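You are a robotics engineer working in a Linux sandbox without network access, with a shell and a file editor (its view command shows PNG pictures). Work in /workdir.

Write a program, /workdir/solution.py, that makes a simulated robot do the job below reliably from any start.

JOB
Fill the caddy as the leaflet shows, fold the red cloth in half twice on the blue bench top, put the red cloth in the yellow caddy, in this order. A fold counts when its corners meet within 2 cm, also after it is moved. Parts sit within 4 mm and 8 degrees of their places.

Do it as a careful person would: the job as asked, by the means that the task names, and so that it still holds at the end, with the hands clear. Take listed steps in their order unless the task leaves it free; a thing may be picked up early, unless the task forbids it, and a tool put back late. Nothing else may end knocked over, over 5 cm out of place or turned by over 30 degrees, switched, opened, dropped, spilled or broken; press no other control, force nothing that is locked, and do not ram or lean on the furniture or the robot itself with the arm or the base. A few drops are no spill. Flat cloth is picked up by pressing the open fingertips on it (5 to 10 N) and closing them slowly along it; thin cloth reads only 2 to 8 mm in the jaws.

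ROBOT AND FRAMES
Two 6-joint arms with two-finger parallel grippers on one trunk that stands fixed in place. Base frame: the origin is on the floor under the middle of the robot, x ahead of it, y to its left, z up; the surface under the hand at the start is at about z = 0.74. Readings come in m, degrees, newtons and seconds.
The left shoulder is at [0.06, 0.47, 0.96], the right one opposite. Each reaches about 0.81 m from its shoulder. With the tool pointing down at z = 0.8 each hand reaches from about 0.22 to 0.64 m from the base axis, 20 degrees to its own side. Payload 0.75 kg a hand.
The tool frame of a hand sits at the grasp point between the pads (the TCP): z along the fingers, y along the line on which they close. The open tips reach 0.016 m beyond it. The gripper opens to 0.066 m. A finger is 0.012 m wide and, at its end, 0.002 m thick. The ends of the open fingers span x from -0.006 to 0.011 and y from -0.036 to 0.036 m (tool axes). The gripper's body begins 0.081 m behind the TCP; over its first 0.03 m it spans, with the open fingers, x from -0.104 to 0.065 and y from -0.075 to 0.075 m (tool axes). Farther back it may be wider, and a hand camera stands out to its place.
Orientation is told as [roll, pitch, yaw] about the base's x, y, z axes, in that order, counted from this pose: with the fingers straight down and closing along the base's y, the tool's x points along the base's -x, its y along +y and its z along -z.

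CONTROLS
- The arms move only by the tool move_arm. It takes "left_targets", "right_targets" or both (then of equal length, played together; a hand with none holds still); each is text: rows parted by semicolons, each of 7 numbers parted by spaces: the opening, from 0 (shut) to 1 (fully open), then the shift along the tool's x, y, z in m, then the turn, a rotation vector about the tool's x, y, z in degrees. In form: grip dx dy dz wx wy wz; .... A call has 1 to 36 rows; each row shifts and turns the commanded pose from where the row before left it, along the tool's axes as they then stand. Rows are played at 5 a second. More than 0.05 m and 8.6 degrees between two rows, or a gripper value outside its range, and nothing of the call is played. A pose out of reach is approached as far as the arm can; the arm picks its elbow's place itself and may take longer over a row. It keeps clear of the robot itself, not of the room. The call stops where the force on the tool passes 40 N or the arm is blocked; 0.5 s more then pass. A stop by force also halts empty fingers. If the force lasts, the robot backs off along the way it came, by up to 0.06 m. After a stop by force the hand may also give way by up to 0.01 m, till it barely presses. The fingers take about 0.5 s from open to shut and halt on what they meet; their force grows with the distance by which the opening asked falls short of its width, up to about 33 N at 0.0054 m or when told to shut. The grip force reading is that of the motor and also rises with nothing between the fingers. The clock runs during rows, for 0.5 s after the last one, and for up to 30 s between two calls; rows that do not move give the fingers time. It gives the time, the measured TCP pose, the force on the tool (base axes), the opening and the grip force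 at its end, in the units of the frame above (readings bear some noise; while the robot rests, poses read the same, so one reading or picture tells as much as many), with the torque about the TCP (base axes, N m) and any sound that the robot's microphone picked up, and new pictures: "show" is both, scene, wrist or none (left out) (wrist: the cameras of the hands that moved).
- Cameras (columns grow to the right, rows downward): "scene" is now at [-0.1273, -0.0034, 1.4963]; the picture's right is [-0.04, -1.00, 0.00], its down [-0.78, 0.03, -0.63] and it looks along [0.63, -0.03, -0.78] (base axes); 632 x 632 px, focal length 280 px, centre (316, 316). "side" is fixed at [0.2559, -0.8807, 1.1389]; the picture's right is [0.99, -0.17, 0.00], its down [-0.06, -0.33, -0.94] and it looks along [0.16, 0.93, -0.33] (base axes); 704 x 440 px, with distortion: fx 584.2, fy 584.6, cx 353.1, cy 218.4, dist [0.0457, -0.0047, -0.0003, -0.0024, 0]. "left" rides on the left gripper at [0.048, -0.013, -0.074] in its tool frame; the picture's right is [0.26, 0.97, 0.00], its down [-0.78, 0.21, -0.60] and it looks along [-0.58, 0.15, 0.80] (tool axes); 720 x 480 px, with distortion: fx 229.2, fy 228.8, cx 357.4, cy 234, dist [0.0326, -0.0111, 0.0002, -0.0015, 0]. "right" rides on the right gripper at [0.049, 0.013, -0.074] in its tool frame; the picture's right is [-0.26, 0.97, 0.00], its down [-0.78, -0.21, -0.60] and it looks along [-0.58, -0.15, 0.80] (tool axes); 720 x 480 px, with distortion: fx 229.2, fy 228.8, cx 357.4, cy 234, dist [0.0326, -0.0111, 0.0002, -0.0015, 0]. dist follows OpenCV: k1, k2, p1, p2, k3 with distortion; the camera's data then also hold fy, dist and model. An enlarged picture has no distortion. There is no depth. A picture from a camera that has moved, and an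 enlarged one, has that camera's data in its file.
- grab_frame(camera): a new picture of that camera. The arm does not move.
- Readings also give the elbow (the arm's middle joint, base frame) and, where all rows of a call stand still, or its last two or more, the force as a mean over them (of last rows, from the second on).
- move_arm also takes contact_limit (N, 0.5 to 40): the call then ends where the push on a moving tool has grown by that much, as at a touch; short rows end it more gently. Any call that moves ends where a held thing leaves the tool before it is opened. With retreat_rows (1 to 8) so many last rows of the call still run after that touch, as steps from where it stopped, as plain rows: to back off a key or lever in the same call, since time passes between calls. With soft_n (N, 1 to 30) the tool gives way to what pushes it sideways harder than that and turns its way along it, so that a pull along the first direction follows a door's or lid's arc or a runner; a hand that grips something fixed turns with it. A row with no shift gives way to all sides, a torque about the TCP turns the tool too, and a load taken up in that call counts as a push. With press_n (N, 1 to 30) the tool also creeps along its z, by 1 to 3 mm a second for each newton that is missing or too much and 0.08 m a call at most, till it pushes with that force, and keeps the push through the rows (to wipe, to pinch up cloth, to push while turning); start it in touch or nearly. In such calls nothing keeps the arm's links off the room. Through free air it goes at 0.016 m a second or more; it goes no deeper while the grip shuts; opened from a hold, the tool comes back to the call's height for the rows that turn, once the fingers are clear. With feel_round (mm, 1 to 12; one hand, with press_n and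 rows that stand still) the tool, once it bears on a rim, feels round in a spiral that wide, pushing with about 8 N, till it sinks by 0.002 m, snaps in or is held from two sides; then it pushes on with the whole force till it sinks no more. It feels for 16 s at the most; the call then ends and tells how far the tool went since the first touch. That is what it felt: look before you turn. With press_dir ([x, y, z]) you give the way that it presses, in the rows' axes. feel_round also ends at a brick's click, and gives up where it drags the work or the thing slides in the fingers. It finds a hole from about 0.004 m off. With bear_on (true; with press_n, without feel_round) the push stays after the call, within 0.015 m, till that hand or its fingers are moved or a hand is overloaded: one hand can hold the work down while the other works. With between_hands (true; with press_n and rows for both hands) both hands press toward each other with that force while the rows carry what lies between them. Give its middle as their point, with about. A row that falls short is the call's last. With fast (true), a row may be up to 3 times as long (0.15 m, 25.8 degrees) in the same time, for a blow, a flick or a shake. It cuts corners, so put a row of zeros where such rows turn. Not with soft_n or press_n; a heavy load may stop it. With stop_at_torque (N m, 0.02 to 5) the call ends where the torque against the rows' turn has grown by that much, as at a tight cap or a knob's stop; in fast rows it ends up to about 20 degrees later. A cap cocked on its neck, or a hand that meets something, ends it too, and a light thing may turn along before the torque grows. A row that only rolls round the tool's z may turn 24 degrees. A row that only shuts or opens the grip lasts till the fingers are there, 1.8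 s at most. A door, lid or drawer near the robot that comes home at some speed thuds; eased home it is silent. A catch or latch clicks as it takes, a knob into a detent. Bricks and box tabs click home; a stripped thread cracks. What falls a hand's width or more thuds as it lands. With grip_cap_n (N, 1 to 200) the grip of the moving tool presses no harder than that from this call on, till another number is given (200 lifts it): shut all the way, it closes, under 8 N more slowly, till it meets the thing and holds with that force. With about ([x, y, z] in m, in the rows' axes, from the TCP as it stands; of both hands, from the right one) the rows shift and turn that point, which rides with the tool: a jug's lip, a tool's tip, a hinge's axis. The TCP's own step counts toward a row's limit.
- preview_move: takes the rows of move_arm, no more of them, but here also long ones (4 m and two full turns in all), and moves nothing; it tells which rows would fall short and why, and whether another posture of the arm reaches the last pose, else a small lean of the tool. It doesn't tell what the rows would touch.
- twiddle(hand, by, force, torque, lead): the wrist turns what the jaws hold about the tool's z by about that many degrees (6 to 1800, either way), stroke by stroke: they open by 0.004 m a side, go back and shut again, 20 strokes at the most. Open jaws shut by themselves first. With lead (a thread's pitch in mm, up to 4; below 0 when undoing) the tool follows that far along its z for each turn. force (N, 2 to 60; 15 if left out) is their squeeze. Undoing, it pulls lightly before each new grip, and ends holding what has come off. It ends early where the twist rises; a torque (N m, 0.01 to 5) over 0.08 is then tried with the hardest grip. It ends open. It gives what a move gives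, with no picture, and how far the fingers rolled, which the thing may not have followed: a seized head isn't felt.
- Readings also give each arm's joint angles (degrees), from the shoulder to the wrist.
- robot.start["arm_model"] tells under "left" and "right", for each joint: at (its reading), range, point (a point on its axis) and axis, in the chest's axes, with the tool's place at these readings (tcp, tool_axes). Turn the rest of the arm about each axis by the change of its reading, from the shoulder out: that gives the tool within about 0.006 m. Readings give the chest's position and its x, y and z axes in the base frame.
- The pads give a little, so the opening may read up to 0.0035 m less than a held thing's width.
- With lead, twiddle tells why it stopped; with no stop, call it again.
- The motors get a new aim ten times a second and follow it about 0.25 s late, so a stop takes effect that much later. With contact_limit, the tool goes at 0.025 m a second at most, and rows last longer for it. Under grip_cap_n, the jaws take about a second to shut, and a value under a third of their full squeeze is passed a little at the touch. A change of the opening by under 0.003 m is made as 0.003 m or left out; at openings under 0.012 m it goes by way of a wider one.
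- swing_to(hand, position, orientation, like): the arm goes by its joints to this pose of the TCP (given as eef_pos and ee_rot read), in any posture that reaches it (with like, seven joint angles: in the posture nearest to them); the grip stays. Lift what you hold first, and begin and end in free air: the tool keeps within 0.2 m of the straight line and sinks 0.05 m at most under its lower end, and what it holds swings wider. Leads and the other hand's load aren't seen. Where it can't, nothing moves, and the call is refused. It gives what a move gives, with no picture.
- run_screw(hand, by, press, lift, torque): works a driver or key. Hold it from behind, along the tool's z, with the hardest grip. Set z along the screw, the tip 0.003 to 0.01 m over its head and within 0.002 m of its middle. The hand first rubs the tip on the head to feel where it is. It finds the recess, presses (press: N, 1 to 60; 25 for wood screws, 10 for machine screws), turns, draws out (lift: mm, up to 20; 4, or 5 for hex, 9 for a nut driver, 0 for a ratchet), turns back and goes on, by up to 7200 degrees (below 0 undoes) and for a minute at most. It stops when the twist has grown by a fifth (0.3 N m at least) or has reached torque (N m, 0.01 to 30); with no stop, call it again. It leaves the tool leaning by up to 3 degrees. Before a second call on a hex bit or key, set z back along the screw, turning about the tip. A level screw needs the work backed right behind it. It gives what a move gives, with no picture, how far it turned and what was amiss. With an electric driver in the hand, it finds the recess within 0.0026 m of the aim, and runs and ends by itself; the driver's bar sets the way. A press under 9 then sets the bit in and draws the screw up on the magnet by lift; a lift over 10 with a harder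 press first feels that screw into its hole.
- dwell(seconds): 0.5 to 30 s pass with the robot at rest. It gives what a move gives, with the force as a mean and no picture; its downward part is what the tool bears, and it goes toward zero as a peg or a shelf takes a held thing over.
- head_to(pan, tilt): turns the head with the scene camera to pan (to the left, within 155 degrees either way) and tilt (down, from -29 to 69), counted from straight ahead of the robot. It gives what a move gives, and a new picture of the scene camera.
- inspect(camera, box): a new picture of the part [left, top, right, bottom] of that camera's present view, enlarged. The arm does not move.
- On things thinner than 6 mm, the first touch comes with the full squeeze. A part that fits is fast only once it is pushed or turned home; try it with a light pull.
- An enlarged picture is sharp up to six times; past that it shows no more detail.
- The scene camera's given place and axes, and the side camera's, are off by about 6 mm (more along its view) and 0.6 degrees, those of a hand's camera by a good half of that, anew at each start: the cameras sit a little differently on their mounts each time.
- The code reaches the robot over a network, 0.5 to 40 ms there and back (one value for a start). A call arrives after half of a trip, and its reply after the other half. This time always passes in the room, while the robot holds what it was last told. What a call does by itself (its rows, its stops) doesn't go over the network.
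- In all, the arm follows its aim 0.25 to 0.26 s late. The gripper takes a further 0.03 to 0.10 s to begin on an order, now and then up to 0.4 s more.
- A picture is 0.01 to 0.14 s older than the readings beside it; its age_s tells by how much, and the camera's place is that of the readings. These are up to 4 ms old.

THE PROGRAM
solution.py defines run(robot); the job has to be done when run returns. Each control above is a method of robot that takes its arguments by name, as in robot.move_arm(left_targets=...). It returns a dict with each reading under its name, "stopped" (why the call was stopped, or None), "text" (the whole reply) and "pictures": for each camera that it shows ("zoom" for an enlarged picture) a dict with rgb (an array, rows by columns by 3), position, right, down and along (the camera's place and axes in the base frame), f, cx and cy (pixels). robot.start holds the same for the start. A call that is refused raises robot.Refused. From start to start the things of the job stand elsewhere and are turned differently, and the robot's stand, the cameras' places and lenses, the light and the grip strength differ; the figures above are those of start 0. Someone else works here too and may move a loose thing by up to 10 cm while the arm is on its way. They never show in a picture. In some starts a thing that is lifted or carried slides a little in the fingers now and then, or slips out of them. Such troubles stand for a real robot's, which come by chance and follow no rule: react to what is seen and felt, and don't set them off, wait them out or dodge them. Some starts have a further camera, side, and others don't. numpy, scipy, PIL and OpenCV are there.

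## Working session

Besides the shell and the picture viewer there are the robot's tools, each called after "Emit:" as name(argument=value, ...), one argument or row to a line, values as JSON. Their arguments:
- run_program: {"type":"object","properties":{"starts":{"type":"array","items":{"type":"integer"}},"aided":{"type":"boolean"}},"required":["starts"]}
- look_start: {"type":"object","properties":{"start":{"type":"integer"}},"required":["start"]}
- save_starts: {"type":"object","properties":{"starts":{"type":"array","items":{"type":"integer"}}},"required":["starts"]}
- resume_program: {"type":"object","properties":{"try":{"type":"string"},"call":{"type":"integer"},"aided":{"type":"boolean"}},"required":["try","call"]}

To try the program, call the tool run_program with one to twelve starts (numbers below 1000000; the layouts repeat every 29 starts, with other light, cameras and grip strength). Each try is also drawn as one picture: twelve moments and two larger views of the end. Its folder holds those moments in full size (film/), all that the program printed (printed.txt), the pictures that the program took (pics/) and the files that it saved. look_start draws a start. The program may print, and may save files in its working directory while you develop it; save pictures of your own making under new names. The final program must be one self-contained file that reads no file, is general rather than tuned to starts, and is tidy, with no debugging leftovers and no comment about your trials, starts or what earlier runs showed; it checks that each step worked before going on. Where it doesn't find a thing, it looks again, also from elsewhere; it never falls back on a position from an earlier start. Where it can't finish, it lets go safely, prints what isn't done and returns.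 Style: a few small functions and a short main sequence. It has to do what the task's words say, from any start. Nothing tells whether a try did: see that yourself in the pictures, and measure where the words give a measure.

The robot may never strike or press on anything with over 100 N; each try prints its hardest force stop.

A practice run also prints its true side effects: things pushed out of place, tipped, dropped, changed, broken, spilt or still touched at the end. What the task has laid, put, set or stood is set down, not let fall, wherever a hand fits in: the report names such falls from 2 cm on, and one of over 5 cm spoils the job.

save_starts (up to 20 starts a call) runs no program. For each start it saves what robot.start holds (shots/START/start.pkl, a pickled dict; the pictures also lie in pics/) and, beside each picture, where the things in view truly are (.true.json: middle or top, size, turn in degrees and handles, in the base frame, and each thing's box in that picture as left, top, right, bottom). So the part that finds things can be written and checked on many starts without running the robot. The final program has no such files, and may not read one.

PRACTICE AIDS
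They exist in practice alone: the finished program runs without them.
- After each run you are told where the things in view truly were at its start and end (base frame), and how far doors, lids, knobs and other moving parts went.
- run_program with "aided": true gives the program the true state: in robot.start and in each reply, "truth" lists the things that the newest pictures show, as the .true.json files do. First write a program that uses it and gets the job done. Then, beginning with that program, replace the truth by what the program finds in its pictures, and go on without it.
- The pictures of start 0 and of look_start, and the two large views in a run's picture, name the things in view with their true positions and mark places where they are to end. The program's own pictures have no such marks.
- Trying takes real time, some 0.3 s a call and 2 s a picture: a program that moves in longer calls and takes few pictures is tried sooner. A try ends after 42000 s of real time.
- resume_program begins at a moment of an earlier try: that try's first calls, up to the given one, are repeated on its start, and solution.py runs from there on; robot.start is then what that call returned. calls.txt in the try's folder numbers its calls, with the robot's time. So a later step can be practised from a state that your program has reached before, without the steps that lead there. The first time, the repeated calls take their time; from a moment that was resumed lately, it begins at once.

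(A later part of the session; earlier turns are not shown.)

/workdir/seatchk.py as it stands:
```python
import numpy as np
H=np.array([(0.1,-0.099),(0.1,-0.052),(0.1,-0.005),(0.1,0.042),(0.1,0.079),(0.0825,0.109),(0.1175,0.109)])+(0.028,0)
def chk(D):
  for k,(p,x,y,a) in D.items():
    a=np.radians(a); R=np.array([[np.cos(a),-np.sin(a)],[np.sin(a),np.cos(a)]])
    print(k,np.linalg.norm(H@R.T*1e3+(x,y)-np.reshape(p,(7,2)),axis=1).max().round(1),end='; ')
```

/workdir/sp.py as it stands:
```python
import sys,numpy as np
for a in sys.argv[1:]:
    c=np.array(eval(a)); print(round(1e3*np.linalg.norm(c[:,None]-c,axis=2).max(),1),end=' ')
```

View /workdir/mont.png

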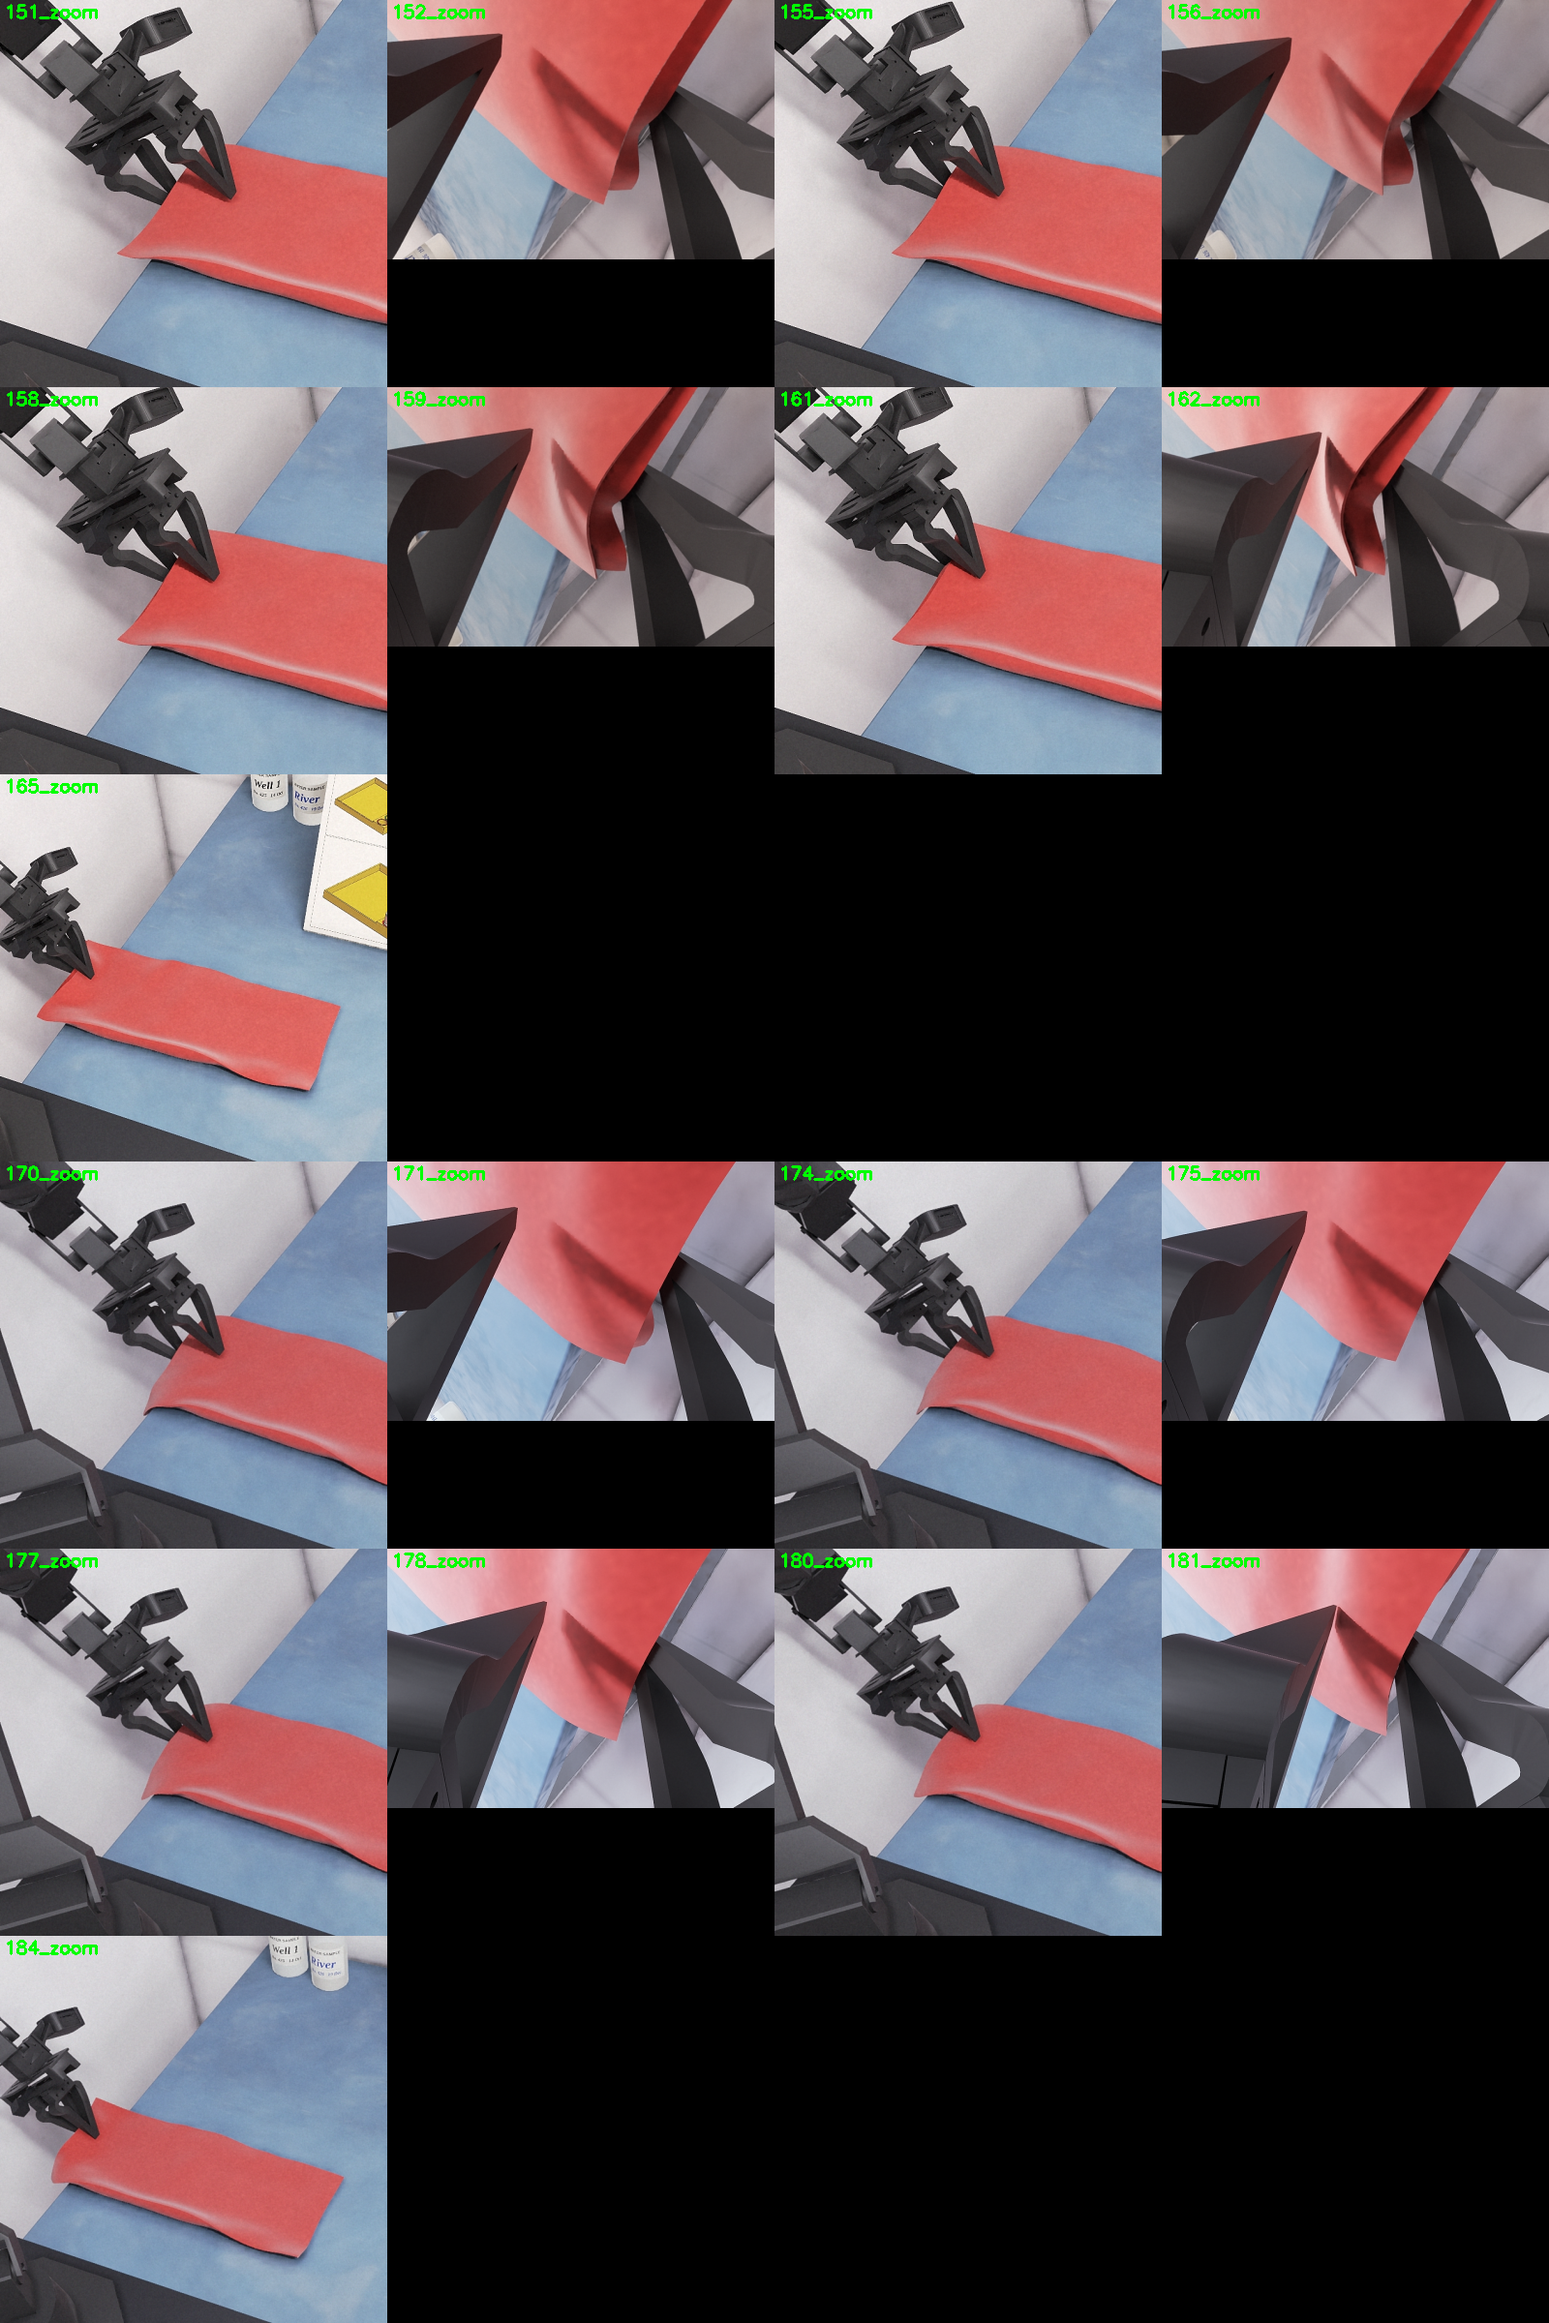

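Emit:
run_program(
  starts=[524,525,526,527,528],
)

```text
start 524: the program ran to its end; ended at 679 s after 585 calls; force stops 0; side effects: none; picture: runs/173_start524/film.png
truly, at the start (base frame, m): red capped bottle middle [0.282, -0.304, 0.782], turned -56.0 degrees; green capped bottle middle [0.397, -0.052, 0.782], turned 5.0 degrees; blue capped bottle middle [0.317, -0.368, 0.782], turned 23.0 degrees; purple capped bottle middle [0.464, -0.014, 0.782], turned 4.0 degrees; small spirit bottle middle [0.246, -0.028, 0.785], turned -48.0 degrees; thermometer case middle [0.563, -0.085, 0.807], turned -83.0 degrees; black labelling marker middle [0.558, -0.037, 0.807], turned -83.0 degrees; red cloth middle [0.399, 0.239, 0.741], its own corners [[0.24, 0.434, 0.741], [0.25, 0.052, 0.742], [0.549, 0.05, 0.741], [0.539, 0.432, 0.741]], 100% lying open; blue bench top top [0.56, 0.105, 0.74], turned -90.0 degrees; yellow caddy top [0.516, -0.311, 0.745], turned 104.0 degrees; yellow caddy middle [0.509, -0.284, 0.757], turned 104.0 degrees; pen stand middle [0.561, -0.061, 0.755], turned -83.0 degrees
truly, at the end (base frame, m): red capped bottle middle [0.593, -0.169, 0.787], turned -50.0 degrees; green capped bottle middle [0.546, -0.178, 0.787], turned -65.0 degrees; blue capped bottle middle [0.5, -0.184, 0.787], turned 93.0 degrees; purple capped bottle middle [0.454, -0.193, 0.787], turned -17.0 degrees; small spirit bottle middle [0.417, -0.202, 0.789], turned -74.0 degrees; thermometer case middle [0.39, -0.224, 0.807], turned -89.0 degrees; black labelling marker middle [0.384, -0.189, 0.808], turned -89.0 degrees; red cloth middle [0.516, -0.318, 0.757], its own corners [[0.453, -0.411, 0.751], [0.459, -0.405, 0.746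], [0.456, -0.41, 0.748], [0.458, -0.405, 0.749]], 25% lying open; blue bench top top [0.56, 0.105, 0.74], turned -90.0 degrees; yellow caddy top [0.518, -0.312, 0.745], turned 100.0 degrees
a hand has fallen short of its aim; trying again
The job is done.

start 525: the program ran to its end; ended at 676 s after 583 calls; force stops 0; side effects: none; picture: runs/173_start525/film.png
truly, at the start (base frame, m): red capped bottle middle [0.372, -0.017, 0.782], turned 168.0 degrees; green capped bottle middle [0.303, -0.345, 0.782], turned -119.0 degrees; blue capped bottle middle [0.289, -0.28, 0.782], turned -164.0 degrees; purple capped bottle middle [0.263, -0.203, 0.782], turned 40.0 degrees; small spirit bottle middle [0.327, -0.192, 0.785], turned 102.0 degrees; thermometer case middle [0.637, 0.043, 0.807], turned -56.0 degrees; black labelling marker middle [0.61, 0.083, 0.807], turned -56.0 degrees; red cloth middle [0.385, 0.236, 0.741], its own corners [[0.221, 0.427, 0.741], [0.241, 0.045, 0.742], [0.539, 0.051, 0.741], [0.52, 0.432, 0.741]], 100% lying open; blue bench top top [0.56, 0.105, 0.74], turned -90.0 degrees; yellow caddy top [0.55, -0.272, 0.745], turned 125.0 degrees; yellow caddy middle [0.534, -0.249, 0.757], turned 125.0 degrees; pen stand middle [0.624, 0.063, 0.755], turned -56.0 degrees
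truly, at the end (base frame, m): red capped bottle middle [0.559, -0.11, 0.787], turned 102.0 degrees; green capped bottle middle [0.521, -0.136, 0.787], turned -141.0 degrees; blue capped bottle middle [0.481, -0.163, 0.787], turned 155.0 degrees; purple capped bottle middle [0.442, -0.189, 0.787], turned 29.0 degrees; small spirit bottle middle [0.411, -0.211, 0.789], turned 93.0 degrees; thermometer case middle [0.397, -0.242, 0.807], turned -85.0 degrees; black labelling marker middle [0.378, -0.214, 0.808], turned -86.0 degrees; red cloth middle [0.38, 0.549, 0.744], its own corners [[0.446, 0.755, 0.728], [0.443, 0.379, 0.741], [0.443, 0.369, 0.742], [0.419, 0.545, 0.752]], 48% lying open; blue bench top top [0.56, 0.105, 0.74], turned -90.0 degrees; yellow caddy top [0.55, -0.271, 0.745], turned 125.0 degrees; blue cool pack middle [0.31, -0.905, 0.748], turned -6.0 degrees
stopped in row 8 (left hand): the arm was blocked (forearm on something outside); the commanded pose is now the measured one; trying again
the fingers haven't got all the layers of the cloth; trying again
the fingers haven't got all the layers of the cloth; trying again
Stopped, because the step 'second fold' doesn't work. Not done: fold the cloth, put the cloth in the caddy, check it all.

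start 526: the program ran to its end; ended at 1056 s after 825 calls; force stops 0; side effects: none; picture: runs/173_start526/film.png
truly, at the start (base frame, m): red capped bottle middle [0.252, -0.052, 0.782], turned -31.0 degrees; green capped bottle middle [0.256, 0.159, 0.782], turned 145.0 degrees; blue capped bottle middle [0.381, -0.259, 0.782], turned -142.0 degrees; purple capped bottle middle [0.441, 0.159, 0.782], turned 21.0 degrees; small spirit bottle middle [0.338, 0.136, 0.785], turned -162.0 degrees; thermometer case middle [0.622, 0.222, 0.807], turned -84.0 degrees; black labelling marker middle [0.617, 0.27, 0.807], turned -84.0 degrees; red cloth middle [0.404, 0.432, 0.741], its own corners [[0.226, 0.61, 0.741], [0.275, 0.23, 0.742], [0.573, 0.26, 0.741], [0.523, 0.638, 0.741]], 100% lying open; blue bench top top [0.56, 0.305, 0.74], turned -90.0 degrees; yellow caddy top [0.468, -0.044, 0.745], turned -177.0 degrees; yellow caddy middle [0.44, -0.045, 0.757], turned -177.0 degrees; pen stand middle [0.62, 0.246, 0.755], turned -84.0 degrees; leaflet middle [0.776, 0.413, 0.873], turned -86.0 degrees
truly, at the end (base frame, m): red capped bottle middle [0.373, 0.073, 0.787], turned -60.0 degrees; green capped bottle middle [0.367, 0.025, 0.787], turned 117.0 degrees; blue capped bottle middle [0.362, -0.023, 0.787], turned -131.0 degrees; purple capped bottle middle [0.357, -0.068, 0.787], turned -17.0 degrees; small spirit bottle middle [0.352, -0.105, 0.789], turned 162.0 degrees; thermometer case middle [0.366, -0.136, 0.807], turned -107.0 degrees; black labelling marker middle [0.331, -0.133, 0.808], turned -107.0 degrees; red cloth middle [0.482, -0.033, 0.754], its own corners [[0.545, -0.124, 0.751], [0.554, -0.113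, 0.746], [0.549, -0.127, 0.748], [0.546, -0.114, 0.749]], 26% lying open; blue bench top top [0.56, 0.305, 0.74], turned -90.0 degrees; yellow caddy top [0.489, -0.041, 0.745], turned 174.0 degrees; blue cool pack middle [0.31, -0.705, 0.748], turned -6.0 degrees
The job is done.

start 527: the program ran to its end; ended at 719 s after 601 calls; force stops 0; side effects: none; picture: runs/173_start527/film.png
truly, at the start (base frame, m): red capped bottle middle [0.425, -0.064, 0.782], turned -15.0 degrees; green capped bottle middle [0.255, -0.274, 0.782], turned 129.0 degrees; blue capped bottle middle [0.324, -0.402, 0.782], turned 24.0 degrees; purple capped bottle middle [0.341, -0.031, 0.782], turned 10.0 degrees; small spirit bottle middle [0.258, -0.141, 0.785], turned -146.0 degrees; thermometer case middle [0.545, -0.059, 0.807], turned -55.0 degrees; black labelling marker middle [0.518, -0.02, 0.807], turned -55.0 degrees; red cloth middle [0.401, 0.272, 0.741], its own corners [[0.262, 0.482, 0.741], [0.234, 0.1, 0.742], [0.531, 0.069, 0.741], [0.559, 0.45, 0.741]], 100% lying open; blue bench top top [0.56, 0.105, 0.74], turned -90.0 degrees; yellow caddy top [0.507, -0.285, 0.745], turned 81.0 degrees; yellow caddy middle [0.511, -0.257, 0.757], turned 81.0 degrees; pen stand middle [0.531, -0.039, 0.755], turned -55.0 degrees
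truly, at the end (base frame, m): red capped bottle middle [0.631, -0.183, 0.787], turned -21.0 degrees; green capped bottle middle [0.585, -0.175, 0.787], turned 118.0 degrees; blue capped bottle middle [0.538, -0.166, 0.787], turned 71.0 degrees; purple capped bottle middle [0.491, -0.157, 0.787], turned -5.0 degrees; small spirit bottle middle [0.454, -0.151, 0.789], turned -160.0 degrees; thermometer case middle [0.423, -0.163, 0.807], turned -57.0 degrees; black labelling marker middle [0.429, -0.129, 0.808], turned -46.0 degrees; red cloth middle [0.502, -0.29, 0.75], its own corners [[0.413, -0.357, 0.752], [0.415, -0.356, 0.746], [0.406, -0.351, 0.747], [0.416, -0.348, 0.75]], 26% lying open; blue bench top top [0.56, 0.105, 0.74], turned -90.0 degrees; yellow caddy top [0.51, -0.291, 0.745], turned 80.0 degrees; blue cool pack middle [0.31, -0.905, 0.748], turned -6.0 degrees
The job is done.

start 528: the program ran to its end; ended at 688 s after 583 calls; force stops 0; side effects: none; picture: runs/173_start528/film.png
truly, at the start (base frame, m): red capped bottle middle [0.347, -0.332, 0.782], turned 48.0 degrees; green capped bottle middle [0.399, -0.254, 0.782], turned -22.0 degrees; blue capped bottle middle [0.354, -0.482, 0.782], turned -89.0 degrees; purple capped bottle middle [0.318, -0.593, 0.782], turned -29.0 degrees; small spirit bottle middle [0.311, -0.209, 0.785], turned -120.0 degrees; thermometer case middle [0.661, -0.174, 0.807], turned -106.0 degrees; black labelling marker middle [0.674, -0.128, 0.807], turned -106.0 degrees; red cloth middle [0.455, 0.02, 0.741], its own corners [[0.285, 0.205, 0.741], [0.318, -0.176, 0.742], [0.616, -0.159, 0.741], [0.583, 0.221, 0.741]], 100% lying open; blue bench top top [0.61,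 -0.095, 0.74], turned -90.0 degrees; yellow caddy top [0.574, -0.518, 0.745], turned 119.0 degrees; yellow caddy middle [0.56, -0.494, 0.757], turned 119.0 degrees; pen stand middle [0.667, -0.151, 0.755], turned -106.0 degrees
truly, at the end (base frame, m): red capped bottle middle [0.609, -0.358, 0.787], turned 17.0 degrees; green capped bottle middle [0.567, -0.378, 0.787], turned -71.0 degrees; blue capped bottle middle [0.523, -0.398, 0.787], turned -101.0 degrees; purple capped bottle middle [0.48, -0.419, 0.787], turned -4.0 degrees; small spirit bottle middle [0.447, -0.435, 0.789], turned -163.0 degrees; thermometer case middle [0.428, -0.464, 0.807], turned -98.0 degrees; black labelling marker middle [0.413, -0.432, 0.807], turned -178.0 degrees; red cloth middle [0.581, -0.504, 0.752], its own corners [[0.541, -0.609, 0.751], [0.534, -0.601, 0.746], [0.529, -0.61, 0.747], [0.541, -0.602, 0.749]], 27% lying open; blue bench top top [0.61, -0.095, 0.74], turned -90.0 degrees; yellow caddy top [0.574, -0.516, 0.745], turned 116.0 degrees
The job is done.
```

```bash
cd /workdir && rm -f m1.png m2.png mont.png; python3 sp.py '[[0.453, -0.411, 0.751], [0.459, -0.405, 0.746], [0.456, -0.41, 0.748], [0.458, -0.405, 0.749]]' '[[0.545, -0.124, 0.751], [0.554, -0.113, 0.746], [0.549, -0.127, 0.748], [0.546, -0.114, 0.749]]' '[[0.413, -0.357, 0.752], [0.415, -0.356, 0.746], [0.406, -0.351, 0.747], [0.416, -0.348, 0.75]]' '[[0.541, -0.609, 0.751], [0.534, -0.601, 0.746], [0.529, -0.61, 0.747], [0.541, -0.602, 0.749]]'; echo
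python3 - <<'E'
from seatchk import chk
chk({524:([593,-169,546,-178,500,-184,454,-193,417,-202,390,-224,384,-189],518,-312,100),
526:([373,73,367,25,362,-23,357,-68,352,-105,366,-136,331,-133],489,-41,174),
527:([631,-183,585,-175,538,-166,491,-157,454,-151,423,-163,429,-129],510,-291,80),
528:([609,-358,567,-378,523,-398,480,-419,447,-435,428,-464,413,-432],574,-516,116)})
E
echo; df -h /workdir | tail -1; for d in 171_start506 172_start513 173_start525; do echo $d $(ls runs/$d) '|' $(ls runs/$d/pics 2>/dev/null| wc -l) '|' $(ls runs/$d/film); done
for s in 524 525; do awk '{c=substr($4,1,1); if(c=="s") printf " %s@%d:", $1,$2; printf "%s", c}' runs/173_start$s/calls.txt; echo; done; grep -c "blocked" runs/1[4-7]*/log.txt | grep -v ":0"; grep -h -B3 "blocked" runs/1[4-6]*/log.txt | cut -c1-220 | head -40
```

```text
9.8 15.1 10.9 14.6 
524 2.5; 526 2.5; 527 1.9; 528 2.4; 
/dev/vda        252G   55G   27G  67% /
171_start506 calls.txt film film.png pics printed.txt solution.py | 342 | 00_0s.png 01_42s.png 02_111s.png 03_174s.png 04_267s.png 05_393s.png 06_498s.png 07_576s.png 08_635s.png 09_700s.png 10_820s.png 11_848s.png
172_start513 calls.txt film film.png pics printed.txt solution.py | 366 | 00_0s.png 01_49s.png 02_121s.png 03_187s.png 04_289s.png 05_468s.png 06_522s.png 07_604s.png 08_703s.png 09_768s.png 10_901s.png 11_906s.png
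173_start525 calls.txt film film.png pics printed.txt solution.py | 266 | 00_0s.png 01_37s.png 02_83s.png 03_118s.png 04_169s.png 05_265s.png 06_404s.png 07_502s.png 08_551s.png 09_588s.png 10_645s.png 11_676s.png
 1@2:s 2@4:shim 6@10:sgi 9@12:si 11@15:si 13@17:si 15@21:sm 17@23:sgi 20@25:si 22@27:si 24@29:si 26@32:sii 29@36:smimmmmmmimimimmmmmmmmmmmmmmmmmmmmmm 65@73:siiii 70@76:smimmmmmmimimimmmmmmmmmmmmmmmmmmmmmmm 107@112:siiii 112@116:smimmmmmmimimimmmmmmmmmmmmmmmmmmmmmmmmmmmmmmmmmmmm 162@163:siiii 167@166:smimmmmmmimimimmmmmmmmmmmmmmmmmm 199@201:siiii 204@205:smimmmmmmimimimmmmmmmmmmmmmmmmmmmm 238@240:siiii 243@244:smimmmmmmimimimmmmmmmmmmmmmmmmmmmmmmmmm 282@283:siiii 287@287:smimmmmmmimimimmmmmmmmmmmmmmm 316@324:siiihihi 324@328:smg 327@332:smg 330@334:smmimmmmmmmmmmmmmmmmmmmmmimmmmmmmmmmmmmmm 371@390:s 372@393:shihigi 379@397:smmmmmmmmmmmmmmmmmmm 399@419:shi 402@422:smgmmmmmmmmmm 415@441:shi 418@444:smmimm 424@451:smmimmmmmmimmimimimimimm 448@477:shihi 453@482:smgmmmmmmmm 464@507:shim 468@514:sgi 471@516:si 473@519:si 475@521:si 477@525:shi 480@528:smgmmmmmm 489@542:shigi 494@545:smmmmmmmmmmmmmm 509@562:shi 512@565:smgmmmmmm 521@577:shi 524@580:smmimmmmmmhimmmmmmmm 544@622:shihi 549@628:smgmmmmmmmmm 561@653:shi 564@658:smgmmmmmmm 574@672:shiiiiiiiihi
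 1@2:s 2@4:shim 6@11:sgi 9@13:si 11@15:si 13@17:si 15@21:sm 17@24:sgi 20@26:si 22@27:si 24@30:si 26@33:sii 29@36:smimmmmmmimimimmmmmmmmmmmmmmmm 59@68:siiii 64@72:smimmmmmmimimimmmmmmmmmmmmmmmmmmmmmmmmmmm 105@112:siiii 110@116:smimmmmmmimimimmmmmmmmmmmmmmmm 140@149:siiii 145@153:smimmmmmmimimimmmmmmimimimmmmmmmmmmmmmm 184@230:siiii 189@234:smimmmmmmimimimmmmmmmmmmmmmmmm 219@264:siiii 224@268:smimmmmmmimimmmmmmmmmmmmmmmm 252@299:sii 255@303:smimmmmmmimimimmmmmmmmmmmmmmmmmm 287@338:siiii 292@342:smimmmmmmimimmmmmmmmmmmmmmmmmmmmm 325@378:sii 328@382:smimmmmmmimimimmmmmmmmmmmmmmmmmmmmmmmmmmm 369@423:siiihihi 377@427:smgmmmmmmmmmmm 391@442:shi 394@445:smg 397@448:smg 400@452:smmimmmmmmmmmmmmmmimmmmmmmmm 428@498:s 429@501:shihigi 436@505:smmmmmmmmmmmmmmmmmmm 456@528:shi 459@531:smgmmmmmmmmmm 472@549:shi 475@552:smmimm 481@559:smmimmmmmmimmmmmmmm 500@586:shihi 505@590:smgmmmmmm 514@600:shi 517@604:smgmmmmmmm 527@615:shi 530@618:smmimm 536@624:smmimmmmmmmmmmm 551@643:shihi 556@647:smmimm 562@653:smmimmmmmmmmmmm 577@672:shimmhi
```

View /workdir/runs/173_start525/film.png

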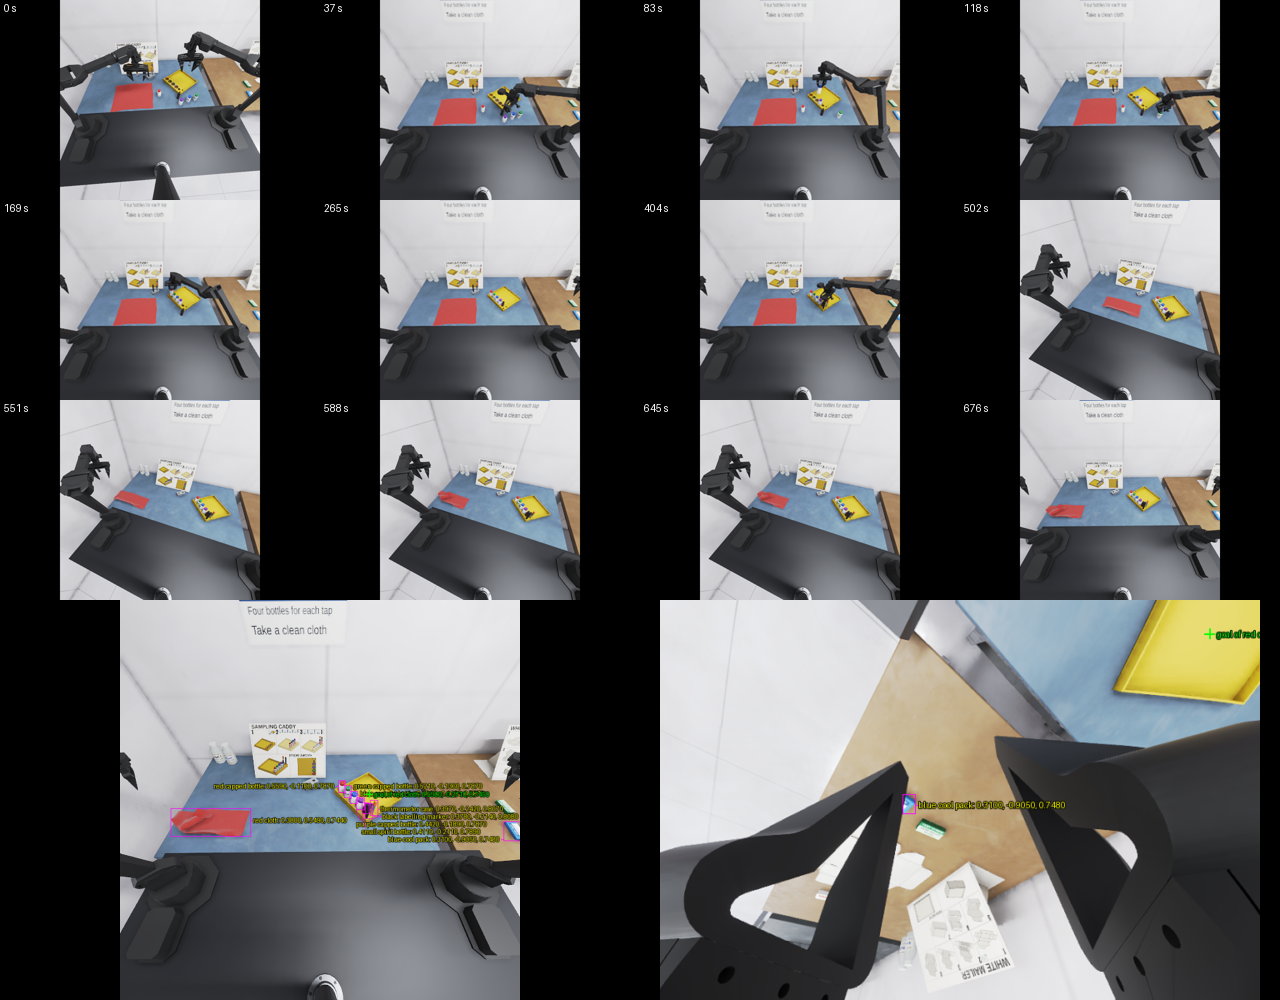

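```bash
cd /workdir && cmp solution.py sol_171.py && echo same && wc solution.py && python3 -m py_compile solution.py && echo compiles && grep -nE "open\(|pickle|truth|imwrite|\.save\(|np\.load|start ?[0-9]{2,}" solution.py | head; ls runs | tail -35
```

```text
same
 1978 12540 98929 solution.py
compiles
170_start449
170_start450
170_start451
170_start452
170_start453
170_start454
171_start500
171_start501
171_start502
171_start503
171_start504
171_start505
171_start506
171_start507
171_start508
171_start509
171_start510
171_start511
172_start512
172_start513
172_start514
172_start515
172_start516
172_start517
172_start518
172_start519
172_start520
172_start521
172_start522
172_start523
173_start524
173_start525
173_start526
173_start527
173_start528
```

```bash
cd /workdir && for d in runs/171_* runs/172_* runs/173_*; do echo "== $d: $(tr '\n' '|' < $d/printed.txt | cut -c1-420)"; done
```

```text
== runs/171_start500: The job is done.|
== runs/171_start501: The job is done.|
== runs/171_start502: The job is done.|
== runs/171_start503: The job is done.|
== runs/171_start504: The job is done.|
== runs/171_start505: The job is done.|
== runs/171_start506: stopped in row 6 (right hand): the held thing left the tool; the commanded pose is now the measured one; trying again|The job is done.|
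== runs/171_start507: The job is done.|
== runs/171_start508: stopped in row 8 (right hand): the force on the tool passed its limit at 40 N (the readings are from after the stop); the commanded pose is now the measured one; trying again|The job is done.|
== runs/171_start509: The job is done.|
== runs/171_start510: The job is done.|
== runs/171_start511: The job is done.|
== runs/172_start512: The job is done.|
== runs/172_start513: stopped in row 6 (right hand): the held thing left the tool; the commanded pose is now the measured one; trying again|stopped in row 2 (right hand): the force on the tool passed its limit at 40 N (the readings are from after the stop); the commanded pose is now the measured one; trying again|The job is done.|
== runs/172_start514: The job is done.|
== runs/172_start515: The job is done.|
== runs/172_start516: The job is done.|
== runs/172_start517: The job is done.|
== runs/172_start518: The job is done.|
== runs/172_start519: The job is done.|
== runs/172_start520: The job is done.|
== runs/172_start521: The job is done.|
== runs/172_start522: The job is done.|
== runs/172_start523: The job is done.|
== runs/173_start524: a hand has fallen short of its aim; trying again|The job is done.|
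== runs/173_start525: stopped in row 8 (left hand): the arm was blocked (forearm on something outside); the commanded pose is now the measured one; trying again|the fingers haven't got all the layers of the cloth; trying again|the fingers haven't got all the layers of the cloth; trying again|Stopped, because the step 'second fold' doesn't work. Not done: fold the cloth, put the cloth in the caddy, check it all.|
== runs/173_start526: The job is done.|
== runs/173_start527: The job is done.|
== runs/173_start528: The job is done.|
```

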